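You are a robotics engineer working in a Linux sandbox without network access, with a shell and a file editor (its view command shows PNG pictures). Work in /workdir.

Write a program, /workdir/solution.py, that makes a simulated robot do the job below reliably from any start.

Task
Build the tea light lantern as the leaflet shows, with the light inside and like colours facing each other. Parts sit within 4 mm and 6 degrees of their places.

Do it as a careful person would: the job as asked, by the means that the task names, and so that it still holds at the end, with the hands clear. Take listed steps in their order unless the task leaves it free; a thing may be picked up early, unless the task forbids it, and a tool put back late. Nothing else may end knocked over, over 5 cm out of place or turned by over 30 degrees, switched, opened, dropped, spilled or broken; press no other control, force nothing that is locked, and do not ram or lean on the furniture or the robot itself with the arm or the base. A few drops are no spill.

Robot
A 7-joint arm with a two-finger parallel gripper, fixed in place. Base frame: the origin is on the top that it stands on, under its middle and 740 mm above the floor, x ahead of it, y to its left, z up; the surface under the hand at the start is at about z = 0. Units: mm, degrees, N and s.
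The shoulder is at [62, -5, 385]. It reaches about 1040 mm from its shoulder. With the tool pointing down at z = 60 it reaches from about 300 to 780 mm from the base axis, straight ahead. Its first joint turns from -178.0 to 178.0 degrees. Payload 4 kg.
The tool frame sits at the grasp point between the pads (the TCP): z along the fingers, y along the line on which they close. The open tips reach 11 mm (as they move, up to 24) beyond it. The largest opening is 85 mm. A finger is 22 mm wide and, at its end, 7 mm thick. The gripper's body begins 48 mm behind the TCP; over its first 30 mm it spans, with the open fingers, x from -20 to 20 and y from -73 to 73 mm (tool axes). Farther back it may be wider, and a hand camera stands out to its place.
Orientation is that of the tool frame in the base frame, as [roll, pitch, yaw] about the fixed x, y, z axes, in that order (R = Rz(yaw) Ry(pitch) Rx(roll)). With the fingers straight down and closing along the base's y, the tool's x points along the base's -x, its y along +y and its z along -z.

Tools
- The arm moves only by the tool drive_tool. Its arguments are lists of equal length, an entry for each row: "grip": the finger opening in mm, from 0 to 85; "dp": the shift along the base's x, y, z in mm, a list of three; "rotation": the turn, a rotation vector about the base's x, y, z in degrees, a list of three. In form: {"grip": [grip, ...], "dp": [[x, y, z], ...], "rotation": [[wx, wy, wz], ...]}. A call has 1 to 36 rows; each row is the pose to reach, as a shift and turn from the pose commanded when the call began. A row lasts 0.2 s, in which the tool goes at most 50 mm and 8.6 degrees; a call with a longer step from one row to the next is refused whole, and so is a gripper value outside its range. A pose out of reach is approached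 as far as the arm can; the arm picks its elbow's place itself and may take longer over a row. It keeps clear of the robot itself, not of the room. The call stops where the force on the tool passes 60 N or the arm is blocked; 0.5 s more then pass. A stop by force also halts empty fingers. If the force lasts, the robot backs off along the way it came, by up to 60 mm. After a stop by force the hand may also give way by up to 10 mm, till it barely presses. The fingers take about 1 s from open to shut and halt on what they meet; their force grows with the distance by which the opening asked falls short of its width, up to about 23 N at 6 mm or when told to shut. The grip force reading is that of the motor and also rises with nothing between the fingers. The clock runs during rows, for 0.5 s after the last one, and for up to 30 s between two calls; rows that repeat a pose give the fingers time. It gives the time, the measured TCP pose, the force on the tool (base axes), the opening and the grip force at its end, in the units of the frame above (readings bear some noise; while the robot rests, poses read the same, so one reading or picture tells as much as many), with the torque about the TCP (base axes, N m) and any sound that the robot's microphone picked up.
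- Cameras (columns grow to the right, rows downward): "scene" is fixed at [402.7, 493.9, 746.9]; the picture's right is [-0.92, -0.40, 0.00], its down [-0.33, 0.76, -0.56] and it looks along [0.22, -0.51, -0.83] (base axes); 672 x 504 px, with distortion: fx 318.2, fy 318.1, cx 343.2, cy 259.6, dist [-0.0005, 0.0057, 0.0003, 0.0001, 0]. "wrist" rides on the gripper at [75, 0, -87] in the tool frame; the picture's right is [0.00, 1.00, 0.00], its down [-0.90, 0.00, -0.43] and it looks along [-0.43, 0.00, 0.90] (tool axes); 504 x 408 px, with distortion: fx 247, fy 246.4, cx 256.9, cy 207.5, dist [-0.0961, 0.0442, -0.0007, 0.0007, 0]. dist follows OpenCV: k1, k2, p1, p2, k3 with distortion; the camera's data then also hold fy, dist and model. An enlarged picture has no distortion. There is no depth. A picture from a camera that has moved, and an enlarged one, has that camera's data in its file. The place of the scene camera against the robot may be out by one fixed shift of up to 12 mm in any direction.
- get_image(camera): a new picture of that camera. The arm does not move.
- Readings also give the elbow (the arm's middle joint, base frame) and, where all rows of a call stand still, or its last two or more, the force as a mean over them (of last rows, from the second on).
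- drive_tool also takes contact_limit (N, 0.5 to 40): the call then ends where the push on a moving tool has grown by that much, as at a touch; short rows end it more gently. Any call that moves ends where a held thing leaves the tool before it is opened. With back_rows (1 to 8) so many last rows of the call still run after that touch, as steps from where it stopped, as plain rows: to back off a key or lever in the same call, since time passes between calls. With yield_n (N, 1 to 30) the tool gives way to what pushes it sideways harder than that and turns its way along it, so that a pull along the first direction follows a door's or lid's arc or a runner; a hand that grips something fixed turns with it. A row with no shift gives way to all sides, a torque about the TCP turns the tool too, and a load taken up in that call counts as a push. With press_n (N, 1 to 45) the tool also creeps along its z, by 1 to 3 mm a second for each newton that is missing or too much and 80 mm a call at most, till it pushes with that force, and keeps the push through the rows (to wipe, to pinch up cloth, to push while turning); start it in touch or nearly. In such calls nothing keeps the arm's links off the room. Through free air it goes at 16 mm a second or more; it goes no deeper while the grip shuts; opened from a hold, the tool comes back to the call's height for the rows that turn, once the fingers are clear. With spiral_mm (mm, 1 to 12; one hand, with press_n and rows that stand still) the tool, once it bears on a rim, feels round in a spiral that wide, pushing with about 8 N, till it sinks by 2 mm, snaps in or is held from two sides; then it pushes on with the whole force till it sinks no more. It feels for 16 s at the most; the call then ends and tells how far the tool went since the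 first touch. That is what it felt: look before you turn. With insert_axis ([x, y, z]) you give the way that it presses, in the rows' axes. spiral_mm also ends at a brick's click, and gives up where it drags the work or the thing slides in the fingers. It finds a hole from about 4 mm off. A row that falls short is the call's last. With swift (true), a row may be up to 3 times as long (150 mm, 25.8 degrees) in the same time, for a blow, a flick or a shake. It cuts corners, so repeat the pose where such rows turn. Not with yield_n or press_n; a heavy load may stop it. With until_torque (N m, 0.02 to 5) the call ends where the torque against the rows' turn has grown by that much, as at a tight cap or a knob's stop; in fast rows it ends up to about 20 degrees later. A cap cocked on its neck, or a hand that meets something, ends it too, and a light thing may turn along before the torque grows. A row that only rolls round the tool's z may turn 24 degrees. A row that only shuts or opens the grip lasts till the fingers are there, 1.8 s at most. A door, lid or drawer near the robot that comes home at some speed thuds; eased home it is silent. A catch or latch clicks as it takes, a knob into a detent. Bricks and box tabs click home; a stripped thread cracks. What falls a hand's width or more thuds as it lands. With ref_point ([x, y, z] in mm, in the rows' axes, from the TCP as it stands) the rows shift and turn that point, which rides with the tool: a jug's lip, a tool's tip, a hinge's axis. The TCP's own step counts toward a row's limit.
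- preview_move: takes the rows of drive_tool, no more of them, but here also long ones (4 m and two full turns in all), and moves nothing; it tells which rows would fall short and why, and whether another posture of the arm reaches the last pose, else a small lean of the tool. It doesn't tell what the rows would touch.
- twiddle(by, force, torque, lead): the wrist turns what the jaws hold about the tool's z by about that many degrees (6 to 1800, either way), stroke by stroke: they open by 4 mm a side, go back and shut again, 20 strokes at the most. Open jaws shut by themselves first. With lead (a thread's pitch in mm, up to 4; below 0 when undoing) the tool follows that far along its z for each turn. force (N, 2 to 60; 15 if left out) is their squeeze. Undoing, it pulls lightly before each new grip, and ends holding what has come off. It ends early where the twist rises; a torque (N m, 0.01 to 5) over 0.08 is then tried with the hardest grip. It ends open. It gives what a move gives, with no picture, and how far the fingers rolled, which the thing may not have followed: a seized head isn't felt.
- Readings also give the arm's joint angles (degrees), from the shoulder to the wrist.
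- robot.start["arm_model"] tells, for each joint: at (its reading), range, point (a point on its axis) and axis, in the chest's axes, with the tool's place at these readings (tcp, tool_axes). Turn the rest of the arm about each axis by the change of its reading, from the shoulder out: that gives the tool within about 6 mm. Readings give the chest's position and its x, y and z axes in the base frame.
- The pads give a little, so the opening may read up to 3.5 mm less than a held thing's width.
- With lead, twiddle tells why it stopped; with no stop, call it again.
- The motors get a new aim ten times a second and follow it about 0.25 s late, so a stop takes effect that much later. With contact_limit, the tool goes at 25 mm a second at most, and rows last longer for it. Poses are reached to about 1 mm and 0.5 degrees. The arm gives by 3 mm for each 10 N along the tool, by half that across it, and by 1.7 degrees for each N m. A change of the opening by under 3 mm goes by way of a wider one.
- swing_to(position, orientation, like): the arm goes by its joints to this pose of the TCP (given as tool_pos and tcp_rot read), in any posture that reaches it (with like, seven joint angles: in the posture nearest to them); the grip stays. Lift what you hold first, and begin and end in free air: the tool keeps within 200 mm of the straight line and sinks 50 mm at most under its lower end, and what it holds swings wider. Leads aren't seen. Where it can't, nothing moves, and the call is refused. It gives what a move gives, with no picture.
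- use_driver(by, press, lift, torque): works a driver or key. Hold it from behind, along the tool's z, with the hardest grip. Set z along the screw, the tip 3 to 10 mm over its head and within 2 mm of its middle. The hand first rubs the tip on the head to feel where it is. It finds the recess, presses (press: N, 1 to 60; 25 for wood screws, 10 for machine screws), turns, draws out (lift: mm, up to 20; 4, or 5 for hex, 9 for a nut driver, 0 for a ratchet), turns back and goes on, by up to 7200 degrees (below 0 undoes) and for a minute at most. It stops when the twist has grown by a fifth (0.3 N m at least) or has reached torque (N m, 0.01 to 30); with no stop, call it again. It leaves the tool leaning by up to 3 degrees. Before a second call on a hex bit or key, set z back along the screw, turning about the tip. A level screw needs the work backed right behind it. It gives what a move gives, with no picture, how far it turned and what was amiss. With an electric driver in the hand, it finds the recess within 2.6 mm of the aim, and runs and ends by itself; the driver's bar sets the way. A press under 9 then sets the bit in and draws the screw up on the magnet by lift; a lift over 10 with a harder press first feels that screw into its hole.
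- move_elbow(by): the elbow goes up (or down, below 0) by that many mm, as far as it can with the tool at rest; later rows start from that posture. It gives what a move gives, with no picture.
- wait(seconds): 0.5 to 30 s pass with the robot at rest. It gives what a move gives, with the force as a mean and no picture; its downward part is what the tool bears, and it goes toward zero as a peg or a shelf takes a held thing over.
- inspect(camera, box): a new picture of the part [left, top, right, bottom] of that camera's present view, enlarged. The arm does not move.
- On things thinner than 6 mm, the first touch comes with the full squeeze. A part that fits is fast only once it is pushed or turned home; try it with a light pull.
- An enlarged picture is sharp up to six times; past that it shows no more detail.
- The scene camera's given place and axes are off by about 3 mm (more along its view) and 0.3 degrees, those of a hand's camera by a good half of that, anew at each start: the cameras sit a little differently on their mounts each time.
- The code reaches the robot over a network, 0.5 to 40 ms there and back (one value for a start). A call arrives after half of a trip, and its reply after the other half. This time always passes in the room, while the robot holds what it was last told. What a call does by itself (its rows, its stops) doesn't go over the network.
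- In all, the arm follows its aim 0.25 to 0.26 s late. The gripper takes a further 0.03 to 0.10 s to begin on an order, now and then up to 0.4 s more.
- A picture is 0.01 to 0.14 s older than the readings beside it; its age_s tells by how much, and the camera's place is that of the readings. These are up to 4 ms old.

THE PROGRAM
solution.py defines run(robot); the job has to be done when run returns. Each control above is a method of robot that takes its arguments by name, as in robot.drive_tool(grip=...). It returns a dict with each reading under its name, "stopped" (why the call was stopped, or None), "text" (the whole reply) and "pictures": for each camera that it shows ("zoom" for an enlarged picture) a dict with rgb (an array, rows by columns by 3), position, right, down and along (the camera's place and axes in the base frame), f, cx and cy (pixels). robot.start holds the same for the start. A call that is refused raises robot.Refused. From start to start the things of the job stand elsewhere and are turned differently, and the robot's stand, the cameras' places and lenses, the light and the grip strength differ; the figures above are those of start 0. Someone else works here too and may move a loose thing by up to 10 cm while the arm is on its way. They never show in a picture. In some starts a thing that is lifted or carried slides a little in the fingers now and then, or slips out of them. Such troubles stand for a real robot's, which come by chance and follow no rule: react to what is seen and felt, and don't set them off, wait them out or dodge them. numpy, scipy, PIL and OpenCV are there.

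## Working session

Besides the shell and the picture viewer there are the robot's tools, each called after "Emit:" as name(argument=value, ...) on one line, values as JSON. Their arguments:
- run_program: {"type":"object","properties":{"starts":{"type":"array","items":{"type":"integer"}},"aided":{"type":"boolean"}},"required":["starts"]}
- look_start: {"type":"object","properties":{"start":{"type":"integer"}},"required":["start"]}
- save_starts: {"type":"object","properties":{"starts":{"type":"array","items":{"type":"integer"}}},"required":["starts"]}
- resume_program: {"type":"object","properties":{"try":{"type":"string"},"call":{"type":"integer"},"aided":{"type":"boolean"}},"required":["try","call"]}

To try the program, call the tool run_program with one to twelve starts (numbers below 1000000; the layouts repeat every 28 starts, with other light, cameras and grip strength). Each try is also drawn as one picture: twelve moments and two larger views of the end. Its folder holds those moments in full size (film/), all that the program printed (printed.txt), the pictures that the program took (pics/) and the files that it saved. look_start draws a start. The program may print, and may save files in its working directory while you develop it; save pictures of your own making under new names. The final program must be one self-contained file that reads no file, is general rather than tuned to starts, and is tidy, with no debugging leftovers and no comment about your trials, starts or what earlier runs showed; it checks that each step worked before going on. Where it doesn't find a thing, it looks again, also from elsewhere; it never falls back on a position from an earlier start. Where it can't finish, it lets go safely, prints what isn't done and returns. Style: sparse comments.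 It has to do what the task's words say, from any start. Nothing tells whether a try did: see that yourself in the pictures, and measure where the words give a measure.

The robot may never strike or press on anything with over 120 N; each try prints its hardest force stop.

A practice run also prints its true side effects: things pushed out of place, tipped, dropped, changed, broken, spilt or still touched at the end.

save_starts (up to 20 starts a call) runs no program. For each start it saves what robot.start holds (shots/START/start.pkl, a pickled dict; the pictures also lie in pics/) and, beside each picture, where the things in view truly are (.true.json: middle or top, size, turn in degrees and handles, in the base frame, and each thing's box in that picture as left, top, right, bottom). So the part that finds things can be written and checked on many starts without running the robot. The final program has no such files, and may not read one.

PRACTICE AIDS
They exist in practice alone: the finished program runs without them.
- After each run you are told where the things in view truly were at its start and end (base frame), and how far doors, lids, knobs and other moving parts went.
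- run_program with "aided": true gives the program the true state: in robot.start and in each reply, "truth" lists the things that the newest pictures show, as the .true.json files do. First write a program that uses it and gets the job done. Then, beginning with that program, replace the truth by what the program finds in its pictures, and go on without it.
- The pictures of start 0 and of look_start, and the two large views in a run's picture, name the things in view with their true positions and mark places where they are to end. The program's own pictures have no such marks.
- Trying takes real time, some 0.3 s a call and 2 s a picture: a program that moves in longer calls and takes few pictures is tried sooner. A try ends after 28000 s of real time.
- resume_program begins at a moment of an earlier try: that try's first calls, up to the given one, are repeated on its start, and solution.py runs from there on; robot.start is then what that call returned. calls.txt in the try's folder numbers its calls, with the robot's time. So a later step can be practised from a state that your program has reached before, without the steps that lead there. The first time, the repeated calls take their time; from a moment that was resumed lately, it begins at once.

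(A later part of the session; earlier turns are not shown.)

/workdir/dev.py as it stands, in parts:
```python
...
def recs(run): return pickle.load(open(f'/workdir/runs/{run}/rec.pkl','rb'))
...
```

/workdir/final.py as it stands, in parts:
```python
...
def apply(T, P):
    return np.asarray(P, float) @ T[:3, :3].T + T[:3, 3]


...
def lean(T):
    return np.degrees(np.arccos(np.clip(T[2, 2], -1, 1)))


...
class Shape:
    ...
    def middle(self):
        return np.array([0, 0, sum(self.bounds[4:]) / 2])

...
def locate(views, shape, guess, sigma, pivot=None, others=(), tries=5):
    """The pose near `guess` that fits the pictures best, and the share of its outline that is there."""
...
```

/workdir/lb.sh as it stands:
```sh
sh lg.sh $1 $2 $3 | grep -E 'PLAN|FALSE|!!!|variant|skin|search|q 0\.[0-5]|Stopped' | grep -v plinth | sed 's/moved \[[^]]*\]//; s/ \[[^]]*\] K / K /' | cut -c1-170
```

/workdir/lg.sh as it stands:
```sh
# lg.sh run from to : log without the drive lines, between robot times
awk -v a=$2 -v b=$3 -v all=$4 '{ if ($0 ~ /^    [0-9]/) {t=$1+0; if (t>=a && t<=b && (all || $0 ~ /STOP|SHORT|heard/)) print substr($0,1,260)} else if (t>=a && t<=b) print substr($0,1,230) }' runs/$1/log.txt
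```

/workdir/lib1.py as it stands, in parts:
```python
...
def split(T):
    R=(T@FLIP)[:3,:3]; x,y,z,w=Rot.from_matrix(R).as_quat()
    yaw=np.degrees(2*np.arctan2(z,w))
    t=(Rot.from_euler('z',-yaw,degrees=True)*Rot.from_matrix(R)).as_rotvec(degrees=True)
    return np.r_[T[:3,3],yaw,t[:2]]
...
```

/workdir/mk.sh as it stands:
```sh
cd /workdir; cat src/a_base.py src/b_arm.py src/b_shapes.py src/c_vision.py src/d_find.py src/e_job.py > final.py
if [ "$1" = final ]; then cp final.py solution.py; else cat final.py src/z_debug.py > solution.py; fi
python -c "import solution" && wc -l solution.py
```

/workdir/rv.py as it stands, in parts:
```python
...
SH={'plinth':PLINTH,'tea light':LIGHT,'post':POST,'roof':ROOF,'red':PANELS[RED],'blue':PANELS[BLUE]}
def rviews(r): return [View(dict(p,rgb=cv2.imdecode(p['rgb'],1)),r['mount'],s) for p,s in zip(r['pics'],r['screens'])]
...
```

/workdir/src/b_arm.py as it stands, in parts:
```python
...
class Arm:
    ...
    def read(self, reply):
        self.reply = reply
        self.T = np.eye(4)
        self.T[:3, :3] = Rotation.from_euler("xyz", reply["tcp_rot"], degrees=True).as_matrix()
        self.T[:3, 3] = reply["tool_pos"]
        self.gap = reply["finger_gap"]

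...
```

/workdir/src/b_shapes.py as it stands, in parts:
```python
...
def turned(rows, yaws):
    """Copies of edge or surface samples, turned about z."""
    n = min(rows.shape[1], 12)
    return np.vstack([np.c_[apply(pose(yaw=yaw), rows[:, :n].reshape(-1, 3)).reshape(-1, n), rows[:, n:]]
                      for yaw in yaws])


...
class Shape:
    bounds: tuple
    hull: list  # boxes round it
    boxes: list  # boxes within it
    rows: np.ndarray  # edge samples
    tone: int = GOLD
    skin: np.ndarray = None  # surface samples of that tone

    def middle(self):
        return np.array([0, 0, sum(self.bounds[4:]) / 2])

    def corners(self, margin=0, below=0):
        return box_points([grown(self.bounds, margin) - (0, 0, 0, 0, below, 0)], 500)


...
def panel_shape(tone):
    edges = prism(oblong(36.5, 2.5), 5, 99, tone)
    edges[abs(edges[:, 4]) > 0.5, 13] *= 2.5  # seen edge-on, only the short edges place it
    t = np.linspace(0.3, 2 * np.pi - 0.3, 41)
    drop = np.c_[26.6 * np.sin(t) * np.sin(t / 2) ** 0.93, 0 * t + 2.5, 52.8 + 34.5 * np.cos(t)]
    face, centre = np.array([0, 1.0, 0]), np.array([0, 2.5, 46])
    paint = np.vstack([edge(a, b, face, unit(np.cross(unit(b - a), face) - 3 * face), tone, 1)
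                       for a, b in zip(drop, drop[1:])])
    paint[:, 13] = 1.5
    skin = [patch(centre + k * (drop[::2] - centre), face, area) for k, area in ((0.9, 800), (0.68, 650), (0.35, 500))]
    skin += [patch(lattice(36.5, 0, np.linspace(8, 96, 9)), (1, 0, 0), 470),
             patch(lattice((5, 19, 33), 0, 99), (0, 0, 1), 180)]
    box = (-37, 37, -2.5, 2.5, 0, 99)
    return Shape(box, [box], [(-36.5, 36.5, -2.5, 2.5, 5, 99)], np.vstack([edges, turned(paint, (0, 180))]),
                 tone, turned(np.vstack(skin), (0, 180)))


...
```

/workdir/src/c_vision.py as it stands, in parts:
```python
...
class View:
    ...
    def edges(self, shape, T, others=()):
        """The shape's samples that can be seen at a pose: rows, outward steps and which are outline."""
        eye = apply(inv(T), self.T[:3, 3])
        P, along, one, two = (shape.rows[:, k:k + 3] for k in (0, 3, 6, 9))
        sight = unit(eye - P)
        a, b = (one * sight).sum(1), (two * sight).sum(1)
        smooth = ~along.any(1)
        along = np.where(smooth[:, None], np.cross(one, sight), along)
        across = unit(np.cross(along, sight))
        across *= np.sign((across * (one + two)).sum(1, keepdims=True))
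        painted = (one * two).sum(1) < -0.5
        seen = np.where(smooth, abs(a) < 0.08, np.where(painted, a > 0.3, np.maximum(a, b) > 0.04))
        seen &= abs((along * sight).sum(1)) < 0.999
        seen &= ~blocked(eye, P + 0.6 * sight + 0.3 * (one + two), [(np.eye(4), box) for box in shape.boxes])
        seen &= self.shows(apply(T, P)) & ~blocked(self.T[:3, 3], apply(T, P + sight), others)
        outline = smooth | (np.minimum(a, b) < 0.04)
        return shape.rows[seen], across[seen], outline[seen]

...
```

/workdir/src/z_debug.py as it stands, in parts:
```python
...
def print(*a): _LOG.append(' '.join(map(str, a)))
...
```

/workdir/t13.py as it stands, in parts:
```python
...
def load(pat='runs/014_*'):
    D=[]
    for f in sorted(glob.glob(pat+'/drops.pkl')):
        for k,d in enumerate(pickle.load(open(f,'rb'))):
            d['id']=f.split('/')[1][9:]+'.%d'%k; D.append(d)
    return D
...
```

```bash
cd /workdir; sed -n 340,650p src/e_job.py; cat src/exp2.py src/z_debug.py
```

```text
    def find_kit(self):
        arm = self.arm
        start = arm.coords()
        side = np.sign(start[3] - bearing(arm.T))
        for twist in (100, 0, -100):
            here, high = arm.coords(), np.r_[start[:2], 380]
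            arm.travel([here, np.r_[high, here[3:]], np.r_[high, bearing(arm.T) + side * twist, 0, 0]])
            for look in (self.scene, self.view):
                for score, guess in scan(look(), KIT_MARKS, (300, 0), 650, 5, range(0, 360, 5), 2):
                    self.kit = self.plinth = guess
                    if score > 1.7 and self.hover(guess[:3, 3], 350, heading(guess) + 90) and self.confirm_kit():
                        return
        self.kit = self.plinth = None
        raise Failure("the plinth was not found")

    def confirm_kit(self):
        self.plinth = scan(self.view(), KIT_MARKS, self.kit[:3, 3], 45, 3, range(0, 360, 3), 1)[0][1]
        self.plinth, found = locate([self.plinth_view()], PLINTH, self.plinth, (4, 4, 2, 0.1, 0.1, 2.5))
        self.kit = self.plinth = pose(self.plinth[:3, 3] * (1, 1, 0), heading(self.plinth))
        return found > 0.6

    def calibrate(self):
        """Finds the plinth and the camera's mount together, from pictures taken all round."""
        views = [self.plinth_view()]
        centre = pose(self.kit[:3, 3], bearing(self.kit @ FLIP))
        for x, y, z, turn, tilt in ((100, 0, 230, 90, 0), (-130, 0, 230, 90, 0), (0, 0, 130, 90, 0),
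                                    (-60, 0, 190, 30, -15), (60, 0, 190, -30, 15), (0, 0, 130, -90, 0)):
            T = centre @ pose((x, y, z), turn, (0, tilt)) @ FLIP
            if strain(T) < np.inf and self.go(T):
                views.append(self.plinth_view())
        sigma = np.array([5, 5, 0.15, 0.1, 0.1, 2, 2, 2, 2, 0.3, 0.3, 0.3])
        d, _, found, _ = refine(views, PLINTH, self.kit, self.kit, sigma, np.zeros(12),
                                reaches=(5, 4, 3, 2, 1, 0.5, 0.3, 0.3))
        if found < 0.7:
            raise Failure("the plinth could not be measured")
        T = self.kit @ nudge(d[:6])
        self.kit = self.plinth = pose(T[:3, 3], heading(T))
        self.mount = d[6:]

    def read_panels(self, panels):
        """Tells the red panels from the blue ones by their top edges."""
        tops = np.array([apply(part.T, [(x, 0, 99) for x in range(-30, 31, 5)]) for part in panels])
        for turn in (90, 0, 45):
            self.hover(tops.mean((0, 1)), 200, heading(self.kit) + turn)
            view = self.view(np.vstack([apply(part.T, part.shape.corners(5)) for part in panels]))
            found = sample(view.tones, view.project(tops)).mean(1)
            redness = found[:, RED] - found[:, BLUE]
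            if sum(redness > 0.25) == sum(redness < -0.25) == 2:
                for part, red in zip(panels, redness > 0):
                    part.name, part.shape = ("red panel", PANELS[RED]) if red else ("blue panel", PANELS[BLUE])
                return
        raise Failure("two red and two blue panels were not found")

    def survey(self, part, spot, half):
        """Looks at a spot from three sides; returns the pictures and the part's rough pose, if it shows."""
        radial = bearing(pose(spot) @ FLIP)
        side = np.sign(self.arm.coords()[3] - bearing(self.arm.T)) or 1
        views = [self.view(spot + box_points([block(half, -30, 40)], 500)) for turn in (100, 0, -100)
                 if self.hover(spot, 120 + half, radial + side * turn, 45)]
        if len(views) < 2:
            return views, None
        T, gain = match_skin(views, part.shape, spot, half, self.lookalikes(part))
        return views, T if gain > 0.012 else None

    def identify(self, part, spot, half):
        """Measures a part that may lie or lean any way round, within `half` of a spot."""
        views, T = self.survey(part, spot, half)
        if T is not None and (half > 80 or norm(apply(T, part.shape.middle()) - spot) > 30):
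            views, T = self.survey(part, apply(T, part.shape.middle()), 72)
        if T is None:
            return False
        sigma = np.array([6, 6, 6, 10, 10, 0.01 if part.kind is LIGHT_KIND else 10])
        T, found = best_variant(views, part.shape, T, part.kind.variants, sigma, self.cover(part) + self.ground())
        if found > 0.6:
            part.T = T
        return found > 0.6

    def spot_upright(self, part, spot, distance):
        """Finds the light or the roof where it stands on the board or the table."""
        return (self.hover(spot, distance, heading(self.kit) + 90)
                and any(self.see(part, guess, 1.5) for guess in self.guesses(part, self.view(), spot, 3)))

    def guesses(self, part, view, spot, count):
        view.screens += self.solids(part)
        yaws, z = ([0], 4) if part.kind is LIGHT_KIND else (range(0, 90, 4), 8)
        return [raised(T, z) for _, T in scan(view, part.kind.marks, spot, 500, 3, yaws, count)]

    def lookouts(self, part):
        """Places to look at for a part, the likeliest first."""
        if part.T is not None:
            last = part.T[:3, 3] * (1, 1, 0)
            yield last + 0.35 * part.handled * (self.kit[:3, 3] - last), 260
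        yield self.kit[:3, 3], 350
        if part.kind.marks is not None:
            for guess in self.guesses(part, self.scene(), self.kit[:3, 3], 2):
                yield guess[:3, 3], 260
        for spot in ((250, 0, 0), (-250, 0, 0), (0, 220, 0), (0, -90, 0)):
            yield apply(self.kit, spot), 300

    def search(self, part):
        """Looks for a part, first as it is likeliest to rest and then every other way."""
        def upright(spot, distance):
            return part.kind.marks is not None and self.spot_upright(part, spot, distance)

        def fallen(spot, _):
            return self.identify(part, spot, 120 if part.kind is LIGHT_KIND else 200)

        for ways in [(fallen, upright)] if part.handled else [(upright,), (fallen,)]:
            if any(way(*place) for place in self.lookouts(part) for way in ways):
                return
        raise Failure(f"the {part.name} was not found")

    # -------------------------------------------- handling

    def approach(self, part):
        """Brings the open fingers round a part; returns the plan for it."""
        arm = self.arm
        for _ in range(10):
            plan, planned = self.plan(part), part.T
            if plan.grasp is None:
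                raise Failure(f"the {part.name} is out of reach")
            grasp = plan.grasp
            arm.opening = grasp.opening
            if self.go(drawn_back(planned @ grasp.T, 85)):
                arm.lift_elbow()
                if not self.see(part, planned):
                    self.search(part)
                elif max(apart(planned, part.T)) < 8 and self.descend(part, grasp):
                    return plan
            part.failed.append(grasp)
        raise Failure(f"the fingers did not get round the {part.name}")

    def descend(self, part, grasp):
        arm, up = self.arm, grip_frame(part.T @ grasp.T)[:3, 2]
        if (arm.servo(drawn_back(part.T @ grasp.T, 50), 0.6, contact_limit=5)
                and arm.slide(-47 * up, 5, contact_limit=5) and self.see(part, part.T)
                and apart(arm.T, part.T @ grasp.T)[0] < 7 and arm.servo(part.T @ grasp.T, 0.7, contact_limit=5)):
            if grasp.shallow:  # feel the ground; the tips move forwards as the fingers shut
                advance = (finger_reach(grasp.width) - finger_reach(grasp.opening)) * -(arm.T[:3, 2] @ up)
                arm.slide(-(advance + 3) * up, 1, contact_limit=3)
                arm.slide((advance - 0.3) * up)
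            return True
        arm.slide(60 * up)
        return False

    def holding(self):
        return self.arm.opening + 2.5 < self.arm.gap < self.grasp.width + 3

    def gauge(self):
        """Measures how the part sits in the fingers; False if it has gone."""
        arm, part = self.arm, self.held
        guess = arm.T @ self.in_hand
        if not self.holding():
            return False
        view = self.view(apply(guess, part.shape.corners(8, 2 * part.kind.slack)))
        for sigma in (part.kind.held, np.add(part.kind.held, (3, 0, 0, 1, 10, 1))):
            T, found = locate([view], part.shape, guess, sigma, grip_frame(arm.T), self.cover(part))
            if found > 0.6:
                self.in_hand = inv(arm.T) @ T
                break
        return True

    def take(self, part, grasp):
        """Grips and lifts a part; False if it did not come up well held."""
        arm = self.arm
        arm.grip(max(grasp.width - 8, 0))
        off = inv(part.T @ grasp.T) @ arm.T
        gripped = inv(grasp.T @ nudge(np.r_[off[:3, 3], rotvec(off)] * (1, 0, 1, 0, 1, 0)))
        self.held, self.grasp, self.in_hand, part.handled = part, grasp, gripped, True
        if grasp.shallow:
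            arm.slide((0, 0, 3), 0.7)
        free = self.holding() and arm.slide((0, 0, 45), 5, contact_limit=15)
        return self.gauge() and free and apart(self.in_hand, gripped, part.shape.middle())[0] < part.kind.slack

    def lower(self, goal, entry):
        """Feels the held part home, lifting and shifting it when it lands on a rim."""
        arm = self.arm

        def left():
            return (arm.T @ self.in_hand)[2, 3] - goal[2, 3]

        for hop in HOPS if entry else HOPS[:1]:
            above = raised(goal @ pose(np.r_[hop, 0]), entry + 4)
            if arm.servo(above @ inv(self.in_hand), 0.35, self.in_hand[:3, 3], contact_limit=5):
                if arm.slide((0, 0, -min(left() + 2, 12)), 1.5, contact_limit=4) and entry > 8:
                    arm.slide((0, 0, -left() - 2), 5, contact_limit=7)
            for force in (7, 10, 14, None):
                if not self.gauge():
                    return False
                if left() < (self.held.kind.home if entry else 12):
                    return True
                if force is None or left() > entry - 2 and force > 7:
                    break
                arm.slide((0, 0, -left() - 2), 2 if left() < 20 else 4, contact_limit=force)
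            arm.slide((0, 0, entry + 5 - left()), 8)
            if not self.gauge():
                return False
        return False

    def carry(self, goal, entry):
        """Takes the held part to a place and sets it in there."""
        here = self.arm.T @ self.in_hand
        over = norm((here - goal)[:2, 3]) < 12 and apart(here, goal)[1] < 15
        return ((over or self.go(raised(goal, entry + 28) @ inv(self.in_hand)))
                and self.gauge() and self.lower(goal, entry))

    def release(self):
        arm, part = self.arm, self.held
        if self.holding():
            part.T = arm.T @ self.in_hand
        self.held = None
        arm.grip(min(self.grasp.width + 16, 85))
        arm.line(drawn_back(arm.aim, 80), 30)

    def put_back(self):
        """Returns the held part to where it was taken from; False if it has fallen."""
        part = self.held
        if self.holding() and not self.carry(part.T, 17 if part.slot is not None else 0) and self.holding():
            self.arm.slide((0, 0, -250), 4, contact_limit=4)
        kept = self.holding()
        self.release()
        return kept

    def seated(self, part, measure):
        """Whether a part sits in its place; `measure` finds it near a guess."""
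        self.see_plinth()
        goal = min((plan.goal for plan in self.seats(part, part.seat)), key=lambda T: apart(T, part.T)[1])
        if not measure(part, goal):
            self.search(part)
        goal = min((plan.goal for plan in self.seats(part, part.seat)), key=lambda T: apart(T, part.T)[1])
        off = apply(part.T, part.shape.middle()) - apply(goal, part.shape.middle())
        turn = lean(part.T) if part.kind is LIGHT_KIND else apart(part.T, goal)[1]
        part.done = norm(off[:2]) < 3 and off[2] < 5.5 and turn < 3.5
        if part.done:
            part.T = goal
        return part.done

    def fit(self, part):
        def look_round(part, _):
            return self.identify(part, apply(part.T, part.shape.middle()), 72)

        for _ in range(10):
            plan = self.approach(part)
            if self.take(part, plan.grasp) and self.carry(plan.goal, plan.entry):
                self.release()
                if self.seated(part, self.see if plan.grasp in part.kind.grasps else look_round):
                    return
                part.failed = []
            elif self.put_back():
                part.failed.append(plan.grasp)
            else:
                self.upset = True
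                part.failed.append(plan.grasp)
                self.search(part)
        raise Failure(f"the {part.name} would not go in")

    def review(self):
        """Looks over what is built, and puts right what has been shifted."""
        self.upset = False
        for part in self.parts:
            if part.done and self.hover(self.kit[:3, 3], 300, heading(self.kit) + 90, -40):
                if not self.seated(part, self.see):
                    self.fit(part)

    def build(self):
        self.find_kit()
        posts = [Part("post", POST_KIND, POST, self.kit @ pose((*slot, 28))) for slot in POST_SLOTS]
        panels = [Part("panel", PANEL_KIND, PANELS[RED], self.kit @ pose((*slot, 8), 90)) for slot in PANEL_SLOTS]
        light, roof = Part("tea light", LIGHT_KIND, LIGHT), Part("roof", ROOF_KIND, ROOF)
        self.parts = [light, *posts, *panels, roof]
        rough = self.kit
        self.calibrate()
        for part in posts + panels:
            part.T = part.slot = self.kit @ inv(rough) @ part.T
        self.read_panels(panels)
        self.search(roof)
        self.search(light)

        def seats(x, y, *turns):
            return [pose(yaw=turn) @ pose((x, y, PLINTH_TOP)) for turn in turns]

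        stages = [([light], seats(0, 0, 0)),
                  (posts, seats(-SPACING, -SPACING, *QUARTERS)),
                  ([part for part in panels if part.shape.tone == RED], seats(0, -SPACING, 0, 180)),
                  ([part for part in panels if part.shape.tone == BLUE], seats(0, -SPACING, 90, 270)),
                  ([roof], [pose((0, 0, PLINTH_TOP + 100 - ROOF_KIND.entry))])]
        for parts, places in stages:
            self.assign(parts, places)
            while parts:
                if self.upset or roof in parts:
                    self.review()
                part = min(parts, key=lambda part: self.plan(part).cost) if len(parts) > 1 else parts[0]
                self.fit(part)
                parts = [other for other in parts if other is not part]

    def leave(self):
        """Sets down what is still held and takes the hand clear."""
        if self.held:
            self.put_back()
        self.arm.slide((0, 0, max(0, 280 - self.arm.T[2, 3])))


def run(robot):
    job = Job(robot)
    try:
        job.build()
        print("The lantern is built.")
    except (Failure, robot.Refused) as problem:
        missing = ", ".join(part.name for part in job.parts if not part.done) or "all parts"
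        print(f"Stopped: {problem}. Not in place: {missing}.")
    job.leave()

ODDS = dict(post=0, red=0, blue=0, tea=0, roof=0)
#ODDS
DICE = np.random.default_rng(int(_time.time() * 1000) % 100000)
_carry = Job.carry
def carry(s, goal, entry):
    arm, part = s.arm, s.held
    if not hasattr(part, 'tried') and DICE.random() < ODDS[part.name.split()[0]] and LAST.get('drops', 0) < MOST:
        LAST['drops'] = LAST.get('drops', 0) + 1
        def travel(route):
            del arm.travel
            poses = steps(route); k = int(DICE.uniform(0.15, 0.95) * len(poses))
            arm.lift_elbow()
            if k > 6: arm.drive(poses[:k - 5]); arm.lift_elbow(); poses = poses[k - 5:]; k = 5
            rows = poses[:k + 2]; b = arm.aim
            arm.read(arm.robot.drive_tool(grip=[float(arm.opening)] * k + [s.grasp.width + 5.0] * (len(rows) - k), dp=[(T[:3, 3] - b[:3, 3]).tolist() for T in rows], rotation=[rotvec(T[:3, :3] @ b[:3, :3].T).tolist() for T in rows]))
            arm.aim = rows[-1].copy(); arm.yaw = to_coords(arm.aim, arm.yaw)[3]
            shut = arm.opening; arm.grip(s.grasp.width + 5.0); arm.grip(shut)
            print('!!! dropped', part.name, 'at', apply(inv(s.kit), poses[min(k, len(poses) - 1)][:3, 3]).round(), LAST['time'])
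            return False
        arm.travel = travel
    part.tried = True
    return _carry(s, goal, entry)
Job.carry = carry


import pickle, sys, time as _time
np.set_printoptions(precision=2, suppress=True, linewidth=220)
REC = []; LAST = {}
_print = print; _LOG = []
def print(*a): _LOG.append(' '.join(map(str, a)))
def _things(o):
    t = o.get('truth')
    return t['things'] if isinstance(t, dict) else t
class _Spy:
    def __init__(s, r): s._r = r; s.start = r.start; s.Refused = r.Refused
    def __getattr__(s, n):
        f = getattr(s._r, n)
        def g(**k):
            o = f(**k)
            if n in ('inspect', 'get_image'): LAST['truth'] = _things(o)
            if 'time' in o: LAST['time'] = o['time']
            LAST['calls'] = LAST.get('calls', 0) + 1
            return o
        return g
_drive = Arm.drive
def _d(s, poses, **k):
    r = _drive(s, poses, **k); o = s.reply
    print('    %.1f' % o['time'], sys._getframe(1).f_code.co_name, s.aim[:3, 3], 'err', s.T[:3, 3] - s.aim[:3, 3], 'F', o.get('mean force', o['contact_force']), 'g', o['finger_gap'], k.get('contact_limit', ''), np.round(o['joint angles']).astype(int), 'el', np.round(o['elbow']).astype(int), ('STOP ' + o['stopped'][:60]) if o['stopped'] else '' if r else 'SHORT', [l for l in o['text'].split('\n') if l[:5] in ('heard', 'out o')] or '')
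    return r
Arm.drive = _d
_NAMES = {id(PLINTH): 'plinth', id(LIGHT): 'tea light', id(POST): 'post', id(ROOF): 'roof', id(PANELS[RED]): 'red', id(PANELS[BLUE]): 'blue'}
def _note(tag, views, shape, guess, T, q, **more):
    name = _NAMES[id(shape)]
    mid = (0, 0, 23 if name == 'plinth' else sum(shape.bounds[4:]) / 2); c = apply(T, mid)
    L = [t for t in LAST.get('truth') or [] if name in t['name']]
    t = min(L, key=lambda t: norm(t['centre'] - c)) if L else None
    print('  @%d' % len(REC), LAST.get('time'), name, tag, 'q %.2f' % q, c, 'K', apply(inv(JOB.kit), c).round(), 'yaw %.1f tilt %.1f' % (heading(T), lean(T)), 'moved', c - apply(guess, mid), *(('ERR', c - t['centre'], t['yaw'], t['tilt']) if t else ()))
    REC.append(dict(tag=name + ' ' + tag, pics=[v.lens for v in views], screens=[v.screens for v in views], mount=JOB.mount, name=name, guess=guess, T=T, q=q, truth=t, kit=JOB.kit, **more))
_locate = locate
def locate(views, shape, guess, sigma, pivot=None, others=(), tries=5):
    T, q = _locate(views, shape, guess, sigma, pivot, others, tries)
    _note(sys._getframe(1).f_code.co_name + '<' + sys._getframe(2).f_code.co_name, views, shape, guess, T, q, sigma=sigma, pivot=pivot, others=others)
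    return T, q
_skin = match_skin
def match_skin(views, shape, spot, half, lookalikes):
    T, q = _skin(views, shape, spot, half, lookalikes)
    _note('skin%d' % half, views, shape, pose(spot), T, q, spot=spot, half=half, lookalikes=lookalikes)
    return T, q
_variant = best_variant
def best_variant(views, shape, guess, variants, sigma, others):
    T, q = _variant(views, shape, guess, variants, sigma, others)
    _note('variant', views, shape, guess, T, q, sigma=sigma, others=others)
    return T, q
def _wrap(name):
    f = getattr(Job, name)
    def g(s, *a, **k):
        if name != 'plan': print('#', name, *[x.name for x in a if isinstance(x, Part)], LAST.get('time'), 'call', LAST.get('calls'))
        r = f(s, *a, **k)
        if isinstance(r, (bool, np.bool_)) and not r: print('# FALSE', name + '/' + (s.held.name if s.held else ''))
        if name == 'plan' and r.grasp and sys._getframe(1).f_code.co_name == 'approach':
            p = a[0]; X = inv(s.kit) @ r.goal
            print('# PLAN %.0f' % r.cost, 'std' if r.grasp in p.kind.grasps else 'w%d%s' % (r.grasp.width, 's' * r.grasp.shallow), r.grasp.T[:3, 3].round(), 'lean %.0f>%.0f' % (lean(p.T @ r.grasp.T @ FLIP), lean(r.goal @ r.grasp.T @ FLIP)), 'goal', apply(X, p.shape.middle()).round(), X[:3, 2].round(1), 'entry', r.entry)
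            REC.append(dict(tag='plan', pics=[], kit=s.kit, plinth=s.plinth, parts=[(q.name, q.T, q.slot, q.seat, q is p) for q in s.parts]))
        if name == 'calibrate': print('# kit', s.kit[:3, 3], heading(s.kit), s.mount)
        return r
    setattr(Job, name, g)
for _n in 'find_kit confirm_kit calibrate read_panels search plan descend take carry lower put_back seated fit review leave'.split(): _wrap(_n)
_go = Job.go
def _g(s, T):
    r = _go(s, T)
    if not r: print('# FALSE go')
    return r
Job.go = _g
_init = Job.__init__
def _i(s, robot):
    global JOB
    JOB = s; _init(s, robot)
Job.__init__ = _i
_run = run
def run(robot):
    try: _run(_Spy(robot))
    finally:
        for r in REC: r['pics'] = [dict(p, rgb=cv2.imencode('.png', p['rgb'])[1]) for p in r['pics']]
        pickle.dump(REC, open('rec.pkl', 'wb')); open('log.txt', 'w').write('\n'.join(_LOG) + '\n')
        _print(*[l for l in _LOG if l[:3] in ('The', 'Sto', '!!!')], 'FALSE:', *[l[8:] for l in _LOG if l[:7] == '# FALSE'])
```

```bash
cd /workdir; cat t21.py t24.py t12.py; ls runs; sh lb.sh 016/start0 0 2000 2>/dev/null | head -5; ls runs/016*
```

```text
# offline rescue planning on the forced drops
import pickle,time,sys
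from final import *
np.set_printoptions(precision=0,suppress=True,linewidth=220)
SH={'tea light':(LIGHT,LIGHT_KIND),'post':(POST,POST_KIND),'roof':(ROOF,ROOF_KIND),'red panel':(PANELS[RED],PANEL_KIND),'blue panel':(PANELS[BLUE],PANEL_KIND)}
def seats(x, y, *turns): return [pose(yaw=turn) @ pose((x, y, PLINTH_TOP)) for turn in turns]
SEATS={'tea light':seats(0,0,0),'post':seats(-42,-42,*QUARTERS),'red panel':seats(0,-42,0,180),'blue panel':seats(0,-42,90,270),'roof':[pose((0,0,124))]}
def desc(K,T,sh):
    X=inv(K)@T; return '%s z%s y%s'%(apply(X,sh.middle()),np.round(X[:3,2]*10),np.round(X[:3,1]*10))
def rescue(w,p,verbose=True):
    o=[]
    for step in range(4):
        t0=time.time(); pl=w.plan(p); dt=time.time()-t0
        if pl.grasp is None: o.append('NONE'); break
        g=pl.grasp; G=p.T@g.T; H=pl.goal@g.T
        pts=np.vstack([hand_points(g.opening),apply(inv(g.T),box_points([np.array(p.shape.bounds)-(0,0,0,0,12,0)],15))])
        rt=None
        for m in (12,8,4):
            rt=find_route(to_coords(raised(G,45)),to_coords(raised(H,pl.entry+28)),pts,w.solids(p)+w.ground(),m)
            if rt is not None: break
        kind='std' if g in p.kind.grasps else 'w%d%s'%(g.width,'s'*g.shallow)
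        seated=min(apart(pl.goal,s.goal)[0]+apart(pl.goal,s.goal)[1] for s in w.seats(p,p.seat))<1
        o.append('[%.0f %s at%s lean %.0f>%.0f %s e%d %s %.1fs]'%(pl.cost,kind,g.T[:3,3],lean(G@FLIP),lean(H@FLIP),'SEAT' if seated else desc(w.kit,pl.goal,p.shape),pl.entry,'NOROUTE' if rt is None else 'm%d'%m,dt))
        p.T=pl.goal
        if seated or pl.entry>50 and p.kind is PANEL_KIND: break
    return o
if __name__=='__main__':
  for k,d in enumerate(pickle.load(open('v/poses.pkl','rb'))):
    if k%2!=int(sys.argv[1]) or d['id'] in ('12.3','13.3','15.0','16.0') or 'p' not in d['name']: continue
    w=Workspace(); w.kit,w.plinth=d['kit'],d['plinth']; n=d['name']
    w.parts=[Part(m,SH[m][1],SH[m][0],T) for m,T in d['parts']]
    p=Part(n,SH[n][1],SH[n][0],d['T'],d['old'] if 'p' in n else None); w.parts.append(p)
    free=[s for s in SEATS[n] if all(norm((w.plinth@s)[:3,3]-q.T[:3,3])>8 for q in w.parts if q is not p)]
    p.seat=free[0]
    for kind,sl in ((POST_KIND,[w.kit@pose((*x,28)) for x in POST_SLOTS]),(PANEL_KIND,[w.kit@pose((*x,8),90) for x in PANEL_SLOTS])):
        L=[q for q in w.parts if q.kind is kind]
        while len(L)<4: L.append(Part('x',kind,None)); w.parts.append(L[-1])
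        for q,x in zip(L,sl): q.slot=x
    print(d['id'],n,'K',w.kit[:2,3],'%.0f'%heading(w.kit),desc(w.kit,p.T,p.shape),'\n    '+'\n    '.join(rescue(w,p)),flush=True)
import pickle,sys
from final import *
np.set_printoptions(precision=1,suppress=True,linewidth=220)
SH={'tea light':(LIGHT,LIGHT_KIND),'post':(POST,POST_KIND),'roof':(ROOF,ROOF_KIND),'red panel':(PANELS[RED],PANEL_KIND),'blue panel':(PANELS[BLUE],PANEL_KIND)}
def world(run,k):
    r=pickle.load(open(f'runs/{run}/rec.pkl','rb'))[k]; w=Workspace(); w.kit,w.plinth=r['kit'],r['plinth']
    for n,T,slot,seat,me in r['parts']:
        w.parts.append(Part(n,SH[n][1],SH[n][0],T,slot,seat))
        if me: p=w.parts[-1]
    return w,p
if __name__=='__main__':
    w,p=world('015_start5',76); pl=w.plan(p); g=pl.grasp
    pts=np.vstack([hand_points(g.opening),apply(inv(g.T),box_points([np.array(p.shape.bounds)-(0,0,0,0,12,0)],15))])
    a=to_coords(raised(pl.goal,27)@g.T); b=to_coords(raised(p.T,45)@g.T); print(a,b)
    for m in (12,8,4,0,-5): print(m,find_route(a,b,pts,w.solids(p)+w.ground(),m))
    print([ (z,round(strain(raised(from_coords(a),z)),0),round(strain(raised(from_coords(b),z)),0)) for z in range(0,300,30)])
    print(find_route(b,to_coords(raised(pl.goal,50)@g.T),pts,w.solids(p)+w.ground(),12))
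import final as f, numpy as np, pickle, glob, json, time, sys
from final import *
np.set_printoptions(precision=1,suppress=True,linewidth=220)
class R: pass
def layout(d):
    s=pickle.load(open(d+'/start.pkl','rb')); tr=json.load(open(glob.glob(d+'/pics/*scene.true.json')[0])); tr=tr['things'] if isinstance(tr,dict) else tr
    r=R(); r.start=s; j=Job(r); g=lambda n:next((t for t in tr if n in t['name']),None)
    K=scan(View(s['pictures']['scene']),KIT_MARKS,(300,0),650,5,range(0,360,15),1)[0][1]
    ps=min([t for t in tr if 'post' in t['name']],key=lambda t:norm(K[:2,3]-t['centre'][:2])); K=pose(ps['centre'][:2]+[0],ps['yaw'])@pose((-125,-30,0)); j.kit=j.plinth=K
    posts = [Part("post", POST_KIND, POST, K @ pose((*slot, 28))) for slot in POST_SLOTS]
    panels = [Part("panel", PANEL_KIND, PANELS[RED], K @ pose((*slot, 8), 90)) for slot in PANEL_SLOTS]
    for p in posts+panels: p.slot=p.T
    light, roof = Part("tea light", LIGHT_KIND, LIGHT,pose(np.array(g('tea light')['centre'])-[0,0,19])), Part("roof", ROOF_KIND, ROOF,pose(np.array(g('roof')['centre'])-[0,0,25],g('roof')['yaw']))
    j.parts=[light,*posts,*panels,roof]
    return j,K,light,posts,panels,roof
def seats(x, y, *turns): return [pose(yaw=turn) @ pose((x, y, PLINTH_TOP)) for turn in turns]
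if __name__=='__main__':
  for d in sorted(glob.glob('/workdir/shots/*'),key=lambda d:int(d.split('/')[-1]))[int(sys.argv[1])::2]:
    j,K,light,posts,panels,roof=layout(d)
    o=[]; t0=time.time()
    for parts,places in [([light], seats(0, 0, 0)),(posts, seats(-SPACING, -SPACING, 0, 90, 180, 270)),(panels[::2], seats(0, -SPACING, 0, 180)),(panels[1::2], seats(0, -SPACING, 90, 270)),([roof], [pose((0, 0,124))])]:
        j.assign(parts,places)
        while parts:
            parts=sorted(parts,key=lambda p:-j.plan(p).cost); p=parts.pop(); pl=j.plan(p)
            if pl.grasp is None: o.append('NONE'); continue
            gr,goal=pl.grasp.T,pl.goal
            pts=np.vstack([hand_points(pl.grasp.opening),apply(inv(gr),box_points([np.array(p.shape.bounds)-(0,0,0,0,12,0)],15))])
            rt=find_route(to_coords(raised(p.T@gr,45)),to_coords(raised(goal@gr,p.kind.entry+28)),pts,j.solids(p)+j.ground(),12)
            o.append('%3.0f%s%2.0f/%s'%(pl.cost,'/' if pl.grasp in p.kind.grasps else 'R',lean(gr@FLIP),'NO' if rt is None else '%3.0f%s'%(rt[1][2]-gr[2,3],'*' if len(rt)>4 else ' '))); p.T=goal
    print(d[-2:],K[:2,3].round(),'%4.0f'%heading(K),*o,'%.0fs'%(time.time()-t0),flush=True)
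002_start1
004_start1
005_start1
006_start1
007_start4
008_start0
008_start15
008_start17
008_start27
008_start8
008_start9
009_start1
009_start9
010_start1
010_start27
010_start8
010_start9
011_start9
012_start0
012_start1
012_start8
012_start9
013_start1
013_start10
013_start11
013_start2
013_start3
013_start4
013_start5
013_start6
014_start12
014_start13
014_start14
014_start15
014_start16
014_start17
015_start1
015_start14
015_start2
015_start5
016_start0
016_start12
016_start17
016_start3
016_start8
016_start9
runs/016_start0:
calls.txt
film
film.png
log.txt
pics
printed.txt
rec.pkl
solution.py

runs/016_start12:
calls.txt
film
film.png
log.txt
pics
printed.txt
rec.pkl
solution.py

runs/016_start17:
calls.txt
film
film.png
log.txt
pics
printed.txt
rec.pkl
solution.py

runs/016_start3:
calls.txt
film
film.png
log.txt
pics
printed.txt
rec.pkl
solution.py

runs/016_start8:
calls.txt
film
film.png
log.txt
pics
printed.txt
rec.pkl
solution.py

runs/016_start9:
calls.txt
film
film.png
log.txt
pics
printed.txt
rec.pkl
solution.py
```

```bash
cd /workdir; cat rv.py t25.py; for s in 3 9; do echo == $s; sh lb.sh 016_start$s 0 3000 | tail -22; done
```

```text
# rv.py run k k k ... : overlays of recorded fits
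from dev import *
SH={'plinth':PLINTH,'tea light':LIGHT,'post':POST,'roof':ROOF,'red':PANELS[RED],'blue':PANELS[BLUE]}
def rviews(r): return [View(dict(p,rgb=cv2.imdecode(p['rgb'],1)),r['mount'],s) for p,s in zip(r['pics'],r['screens'])]
if __name__=='__main__':
    R=recs(sys.argv[1]); ims=[]
    for k in map(int,sys.argv[2:]):
        r=R[k]
        for v in rviews(r): ims.append(overlay(v,SH[r['name']],r['T'],1,r.get('others',()),'%d %s %.2f'%(k,r['tag'],r['q'])))
    mont(ims,'v/a.png',3,1 if len(ims)<7 else .8)
# re-run recorded locate() calls with the present code
from rv import *
R=recs(sys.argv[1])
for k in map(int,sys.argv[2:]):
    r=R[k]; sh=SH[r['name']]
    T,q=locate(rviews(r),sh,r['guess'],r['sigma'],r['pivot'],r['others'])
    print(k,r['tag'],'%.2f>%.2f'%(r['q'],q),apply(r['T'],sh.middle())-r['truth']['centre'],apply(T,sh.middle())-r['truth']['centre'],'%.1f %.1f'%(lean(r['T']),lean(T)),r['truth']['tilt'])
== 3
# FALSE go
# FALSE carry/blue panel
# FALSE put_back/
# search blue panel 359.9 call 271
  @69 369.0 blue skin200 q 0.17 K [ 10.  -3. 131.] yaw -114.5 tilt 89.9  ERR [ 0.62  1.76 -2.5 ] -122.0 89
  @70 380.3 blue skin72 q 0.27 K [  9.  -3. 132.] yaw -122.0 tilt 91.4  ERR [-0.85  1.41 -1.76] -122.0 89
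  @71 380.3 blue variant q 0.84 K [ 10.  -5. 134.] yaw -121.2 tilt 89.0  ERR [0.1  0.07 0.18] -122.0 89
# PLAN 201 w74 [-0. -5. 88.] lean 44>45 goal [-225.   35.   58.] [0. 0. 1.] entry 22
  @80 447.9 blue skin72 q 0.04 K [-234.   35.   70.] yaw 77.9 tilt 90.2  ERR [-7.27 -0.81 12.76] 90.0 1
  @81 447.9 blue variant q 0.34 K [-230.   32.   66.] yaw 85.8 tilt 95.5  ERR [-3.78 -3.71  8.21] 90.0 1
# search blue panel 447.9 call 323
  @82 458.1 blue skin200 q 0.01 K [-230.   46.  100.] yaw -149.8 tilt 134.5  ERR [-3.16 10.1  42.59] 90.0 1
  @83 469.0 blue skin200 q 0.01 K [-224.   34.   53.] yaw 144.2 tilt 161.5  ERR [ 2.61 -1.5  -4.96] 90.0 1
  @84 479.8 blue skin200 q 0.00 K [402. 184. 205.] yaw -104.5 tilt 122.4  ERR [628.62 148.8  147.21] 90.0 1
  @85 492.4 blue skin200 q 0.02 K [-221.   24.   67.] yaw -98.9 tilt 86.0  ERR [  5.4  -11.15   8.95] 90.0 1
  @86 504.9 blue skin72 q 0.02 K [-230.   50.  102.] yaw 33.5 tilt 144.3  ERR [-3.39 14.53 44.64] 90.0 1
  @87 504.9 blue variant q 0.19 K [-230.   48.  103.] yaw -83.2 tilt 32.6  ERR [-3.87 12.57 45.14] 90.0 1
  @88 519.3 blue skin200 q 0.02 K [-221.   36.   59.] yaw 70.7 tilt 130.4  ERR [4.96 0.29 0.83] 90.0 1
  @89 531.5 blue skin72 q 0.04 K [-230.   21.   69.] yaw -83.7 tilt 89.1  ERR [ -3.16 -14.02  11.18] 90.0 1
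  @90 531.5 blue variant q 0.29 K [-230.   26.   72.] yaw 87.6 tilt 87.7  ERR [-3.53 -9.16 14.62] 90.0 1
  @91 544.4 blue skin200 q 0.00 K [-217.   25.  196.] yaw 154.6 tilt 93.6  ERR [  9.84 -10.41 138.37] 90.0 1
Stopped: the blue panel was not found. Not in place: blue panel, blue panel, roof.
== 9
  @180 1037.5 blue variant q 0.77 K [-101.   16.   33.] yaw -88.9 tilt 88.5  ERR [ 0.34 -0.21 -0.87] -90.0 89
# PLAN 343 w74s [ -0. -14.  27.] lean 17>15 goal [ -0. 190.   3.] [-0.9  0.3  0. ] entry 0
  @188 1098.5 blue skin72 q 0.27 K [  0. 190.   3.] yaw 72.2 tilt 89.9  ERR [ 0.27  0.16 -0.06] 71.0 90
  @189 1098.5 blue variant q 0.78 K [ -0. 190.   2.] yaw 70.9 tilt 89.9  ERR [-0.25  0.16 -1.38] 71.0 90
# FALSE seated/
# PLAN 249 w74s [ -0. -15.  88.] lean 45>45 goal [-275.   35.   58.] [0. 0. 1.] entry 22
  @203 1189.1 blue skin72 q 0.05 K [-290.   44.   73.] yaw -70.8 tilt 89.6  ERR [-13.91   9.09  14.99] 90.0 2
  @204 1189.1 blue variant q 0.26 K [-291.   50.   75.] yaw 68.7 tilt 93.1  ERR [-14.65  14.74  17.16] 90.0 2
# search blue panel 1189.1 call 688
  @205 1201.2 blue skin200 q 0.02 K [-280.   38.   54.] yaw 89.6 tilt 2.8  ERR [-4.42  2.7  -4.33] 90.0 2
  @206 1212.5 blue skin72 q 0.05 K [-293.   35.   61.] yaw 91.1 tilt 17.5  ERR [-16.58   0.36   2.82] 90.0 2
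  @207 1212.5 blue variant q 0.27 K [-286.   34.   63.] yaw 110.8 tilt 169.8  ERR [-10.26  -0.61   5.41] 90.0 2
  @208 1225.4 blue skin200 q 0.05 K [-274.   32.   62.] yaw 113.9 tilt 154.3  ERR [ 1.62 -2.72  4.11] 90.0 2
  @209 1238.2 blue skin72 q 0.04 K [-286.   23.   71.] yaw -77.4 tilt 87.5  ERR [-10.16 -11.95  12.74] 90.0 2
  @210 1238.2 blue variant q 0.30 K [-281.   26.   72.] yaw 90.4 tilt 86.3  ERR [-4.74 -9.2  13.82] 90.0 2
  @211 1252.0 blue skin200 q 0.00 K [103. 190. 204.] yaw 71.2 tilt 119.1  ERR [278.13 154.84 145.74] -90.0 0
  @212 1265.4 blue skin200 q 0.01 K [-280.   13.   66.] yaw -88.5 tilt 86.3  ERR [ -4.09 -22.11   8.06] 90.0 2
  @213 1279.0 blue skin200 q 0.02 K [-253.   45.   85.] yaw 49.8 tilt 139.3  ERR [22.91 10.26 27.09] 90.0 2
  @214 1291.5 blue skin72 q 0.03 K [-283.   25.   70.] yaw -82.1 tilt 85.4  ERR [ -7.4  -10.51  11.66] 90.0 2
  @215 1291.5 blue variant q 0.16 K [-277.   28.   69.] yaw 91.6 tilt 89.7  ERR [-1.49 -7.4  11.14] 90.0 2
  @216 1304.8 blue skin200 q 0.00 K [-183.  -58.  249.] yaw 106.4 tilt 160.1  ERR [ -8.35 -92.71 191.4 ] -90.0 0
Stopped: the blue panel was not found. Not in place: blue panel, blue panel, roof.
```

```bash
cd /workdir; python rv.py 016_start9 203 204; python rv.py 016_start3 80 81 >/dev/null; cp v/a.png v/b.png; python rv.py 016_start9 204
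```

```text
(no output)
```

View /workdir/v/a.png

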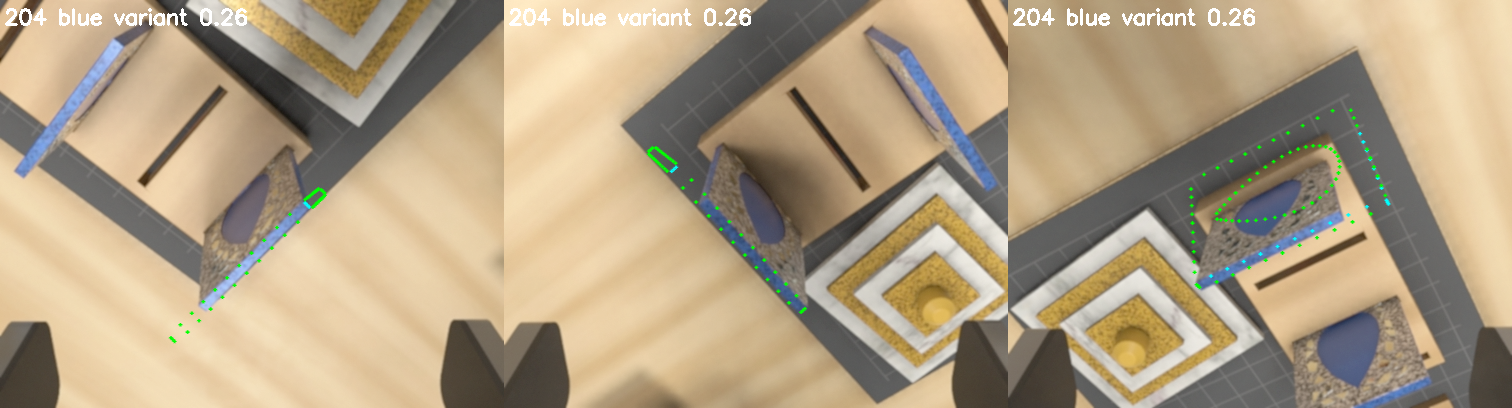

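```bash
cd /workdir; cat dev.py | head -40; cat qs.py; cat > t26.py <<'E'
# re-run all recorded panel fits of some runs with the present code
from rv import *
import glob,os
out=[]
for run in sorted(sum((glob.glob('runs/'+a+'_*') for a in sys.argv[3:]),[]))[int(sys.argv[2])::2]:
    run=run[5:]
    for k,r in enumerate(recs(run)):
        if r.get('name') not in ('red','blue') or 'pivot' not in r or not r['truth']: continue
        sh=SH[r['name']]
        T,q=locate(rviews(r),sh,r['guess'],r['sigma'],r['pivot'],r['others'])
        out.append((run,k,r['tag'],q,apply(T,sh.middle())-r['truth']['centre'],lean(T),r['truth']['tilt'],apply(r['guess'],sh.middle())-r['truth']['centre']))
pickle.dump(out,open('v/q_%s_%s.pkl'%(sys.argv[1],sys.argv[2]),'wb'))
E
sh mk.sh; time (python t26.py old 0 014 015 016 & python t26.py old 1 014 015 016; wait)
```

```text
import pickle,sys,time,os,glob
for f in ('a_base','b_arm','b_shapes','c_vision','d_find'):
    if os.path.exists(f'/workdir/src/{f}.py'): exec(compile(open(f'/workdir/src/{f}.py').read(),f'src/{f}.py','exec'))
from mont import mont
np.set_printoptions(precision=2,suppress=True,linewidth=220)
def recs(run): return pickle.load(open(f'/workdir/runs/{run}/rec.pkl','rb'))
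def hand(r): return [(r['T'],b) for b in finger_boxes(r['gap'])+[(-20,10,-45,45,-90,-52)]]
def overlay(view,shape,T,k=2,others=(),text='',crop=False):
    im=cv2.resize(view.lens['rgb'][:,:,::-1],None,fx=k,fy=k,interpolation=cv2.INTER_CUBIC)
    im=(255*(im/255.)**.7).astype(np.uint8)
    rows,out,ol=view.edges(shape,T,others)
    uv=(view.project(apply(T,rows[:,:3]))+.5)*k-.5
    for p,o in zip(uv,ol): cv2.circle(im,tuple((p*16).astype(int)),20,(0,255,0) if o else (255,255,0),-1,cv2.LINE_AA,4)
    cv2.putText(im,text,(4,24),0,.7,(255,255,255),2)
    return im
def d6(A,B):
    D=inv(A)@B; return np.r_[D[:3,3],rotvec(D)]
def calib(R):
    V=[View(r['pic'],screens=hand(r)) for r in R if r['tag']=='plinth']; K=R[0]['K']
    sig=np.array([5,5,1.5,.15,.15,2, 2,2,2,.3,.3,.3])
    d,e,f=refine(V,PLINTH,K,K,sig,np.zeros(12),reaches=(4,3,2,1,.5,.3,.3))
    return V,K@nudge(d[:6]),d[6:],e,f
import re,glob,sys,numpy as np,collections
D=collections.defaultdict(list)
for f in sorted(sum([glob.glob('runs/%s_*/log.txt'%r) for r in sys.argv[1:]],[])):
    for l in open(f):
        m=re.match(r'  @(\d+) (\S+) (tea light|\w+) (\S+) q (\S+).*ERR \[(.*?)\]',l)
        if m and not m[4].startswith('skin'):
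            e=np.array(m[6].split(),float); D[m[3],m[4]].append((float(m[5]),np.linalg.norm(e),f[5:-8],m[1]))
for k,v in sorted(D.items()):
    good=sorted(x for x in v if x[1]<3); bad=sorted((x for x in v if x[1]>=3),reverse=True)
    print(k,len(v),'good low:',['%.2f'%x[0] for x in good[:4]],'err95 %.1f'%np.percentile([x[1] for x in good] or [0],95),'bad high:',['%.2f/%.0f %s@%s'%x for x in bad[:3]])
1495 solution.pyTraceback (most recent call last):
  File "/workdir/t26.py", line 10, in <module>
    T,q=locate(rviews(r),sh,r['guess'],r['sigma'],r['pivot'],r['others'])
               ~~~~~~^^^
  File "/workdir/rv.py", line 4, in rviews
    def rviews(r): return [View(dict(p,rgb=cv2.imdecode(p['rgb'],1)),r['mount'],s) for p,s in zip(r['pics'],r['screens'])]
                                                                                                  ~^^^^^^^^
KeyError: 'pics'
Traceback (most recent call last):
  File "/workdir/t26.py", line 10, in <module>
    T,q=locate(rviews(r),sh,r['guess'],r['sigma'],r['pivot'],r['others'])
               ~~~~~~^^^
  File "/workdir/rv.py", line 4, in rviews
    def rviews(r): return [View(dict(p,rgb=cv2.imdecode(p['rgb'],1)),r['mount'],s) for p,s in zip(r['pics'],r['screens'])]
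                                                                                                  ~^^^^^^^^
KeyError: 'pics'

real	0m1.430s
user	0m2.433s
sys	0m0.361s
```

```bash
cd /workdir; cat > t27.py <<'E'
import pickle,sys,collections,numpy as np
for tag in sys.argv[1:]:
    D=collections.defaultdict(list); print('==',tag)
    for run,k,t,q,e,l,tl,e0 in sum((pickle.load(open(f'v/q_{tag}_{i}.pkl','rb')) for i in (0,1)),[]):
        D[t.split()[1]+(' flat' if 30<tl<150 else '')].append((q,np.linalg.norm(e),run[1:3]+'.'+run[9:],k,np.linalg.norm(e0)))
    for t,v in sorted(D.items()):
        good=sorted(x for x in v if x[1]<3); bad=sorted((x for x in v if x[1]>=3),reverse=True)
        print(t,len(v),'low',*['%.2f'%x[0] for x in good[:5]],'med %.2f'%np.median([x[0] for x in good]),'err50/95 %.2f %.2f'%tuple(np.percentile([x[1] for x in good],[50,95])),'bad',*['%.2f/%.0f:%s@%d'%x[:4] for x in bad[:4]])
E
time (python t26.py old 0 015 016 & python t26.py old 1 015 016; wait); python t27.py old
```

```text
== old
gauge<carry 38 low 0.63 0.73 0.76 0.78 0.83 med 0.97 err50/95 0.91 1.48 bad 0.74/3:15.5@80
gauge<carry flat 28 low 0.68 0.73 0.77 0.77 0.78 med 0.84 err50/95 1.26 2.08 bad
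gauge<lower 111 low 0.00 0.00 0.00 0.00 0.00 med 0.89 err50/95 1.25 2.95 bad 0.00/4:15.5@100 0.00/4:15.5@99 0.00/4:15.5@104 0.00/4:15.5@103
gauge<lower flat 28 low 0.69 0.74 0.75 0.76 0.77 med 0.84 err50/95 1.08 1.53 bad
gauge<take 43 low 0.89 0.90 0.93 0.94 0.95 med 0.99 err50/95 0.92 1.46 bad
gauge<take flat 40 low 0.65 0.68 0.73 0.74 0.74 med 0.85 err50/95 1.12 1.91 bad
see<approach 44 low 0.75 0.76 0.78 0.80 0.83 med 0.96 err50/95 0.83 1.53 bad
see<approach flat 53 low 0.57 0.57 0.58 0.59 0.60 med 0.85 err50/95 1.08 2.19 bad 0.86/4:16.3@73 0.27/25:15.5@142 0.02/64:16.17@90
see<descend 44 low 0.59 0.67 0.95 0.95 0.96 med 0.98 err50/95 0.78 1.56 bad
see<descend flat 42 low 0.66 0.72 0.72 0.73 0.74 med 0.85 err50/95 0.82 1.51 bad 0.01/63:16.17@88
see<seated 60 low 0.28 0.42 0.59 0.61 0.63 med 0.89 err50/95 1.62 2.65 bad 1.00/3:16.3@64 1.00/3:16.3@50 1.00/3:15.1@124 0.99/3:15.2@62
real	1m58.201s
user	3m34.609s
sys	0m16.590s
```

```bash
cd /workdir; cp -r src src_v2; python - <<'E'
import re
p='src/c_vision.py'; s=open(p).read()
s=s.replace("""        outline = smooth | (np.minimum(a, b) < 0.04)
""","""        bare = abs(np.where((a > b)[:, None], one, two) @ shape.bare) > 0.9
        outline = smooth | painted | (np.minimum(a, b) < 0.04) & ~bare
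""")
open(p,'w').write(s)
p='src/b_shapes.py'; s=open(p).read()
s=s.replace("""    skin: np.ndarray = None  # surface samples of that tone
""","""    skin: np.ndarray = None  # surface samples of that tone
    bare: tuple = (0, 0, 0)  # the normal of faces whose rim has no tone
""")
s=s.replace("tone, turned(np.vstack(skin), (0, 180)))","tone, turned(np.vstack(skin), (0, 180)), face)")
open(p,'w').write(s)
E
time (python t26.py A 0 015 016 & python t26.py A 1 015 016; wait); python t27.py A
```

```text
== A
gauge<carry 38 low 0.72 0.76 0.83 0.92 0.93 med 0.98 err50/95 0.91 1.46 bad 0.88/3:15.5@80
gauge<carry flat 28 low 0.76 0.80 0.86 0.87 0.87 med 0.96 err50/95 1.32 1.70 bad
gauge<lower 111 low 0.00 0.00 0.00 0.00 0.00 med 0.96 err50/95 1.20 2.95 bad 0.00/4:15.5@100 0.00/4:15.5@99 0.00/4:15.5@104 0.00/4:15.5@103
gauge<lower flat 28 low 0.77 0.78 0.82 0.85 0.86 med 0.96 err50/95 1.01 1.68 bad
gauge<take 43 low 0.90 0.93 0.94 0.95 0.96 med 0.99 err50/95 0.92 1.46 bad
gauge<take flat 40 low 0.76 0.78 0.83 0.84 0.84 med 0.96 err50/95 1.00 1.81 bad
see<approach 44 low 0.83 0.88 0.88 0.92 0.92 med 0.96 err50/95 0.83 1.63 bad
see<approach flat 53 low 0.63 0.65 0.65 0.66 0.68 med 0.94 err50/95 1.03 2.09 bad 0.98/4:16.3@73 0.32/26:15.5@142 0.03/63:16.17@90
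see<descend 44 low 0.65 0.75 0.95 0.95 0.96 med 0.98 err50/95 0.78 1.56 bad
see<descend flat 42 low 0.75 0.77 0.80 0.82 0.85 med 0.94 err50/95 0.80 1.39 bad 0.03/63:16.17@88
see<seated 60 low 0.42 0.59 0.61 0.61 0.63 med 1.00 err50/95 1.62 2.67 bad 1.00/3:16.3@64 1.00/3:16.3@50 1.00/3:15.1@124 1.00/3:15.2@98
real	1m38.054s
user	3m5.154s
sys	0m8.092s
```

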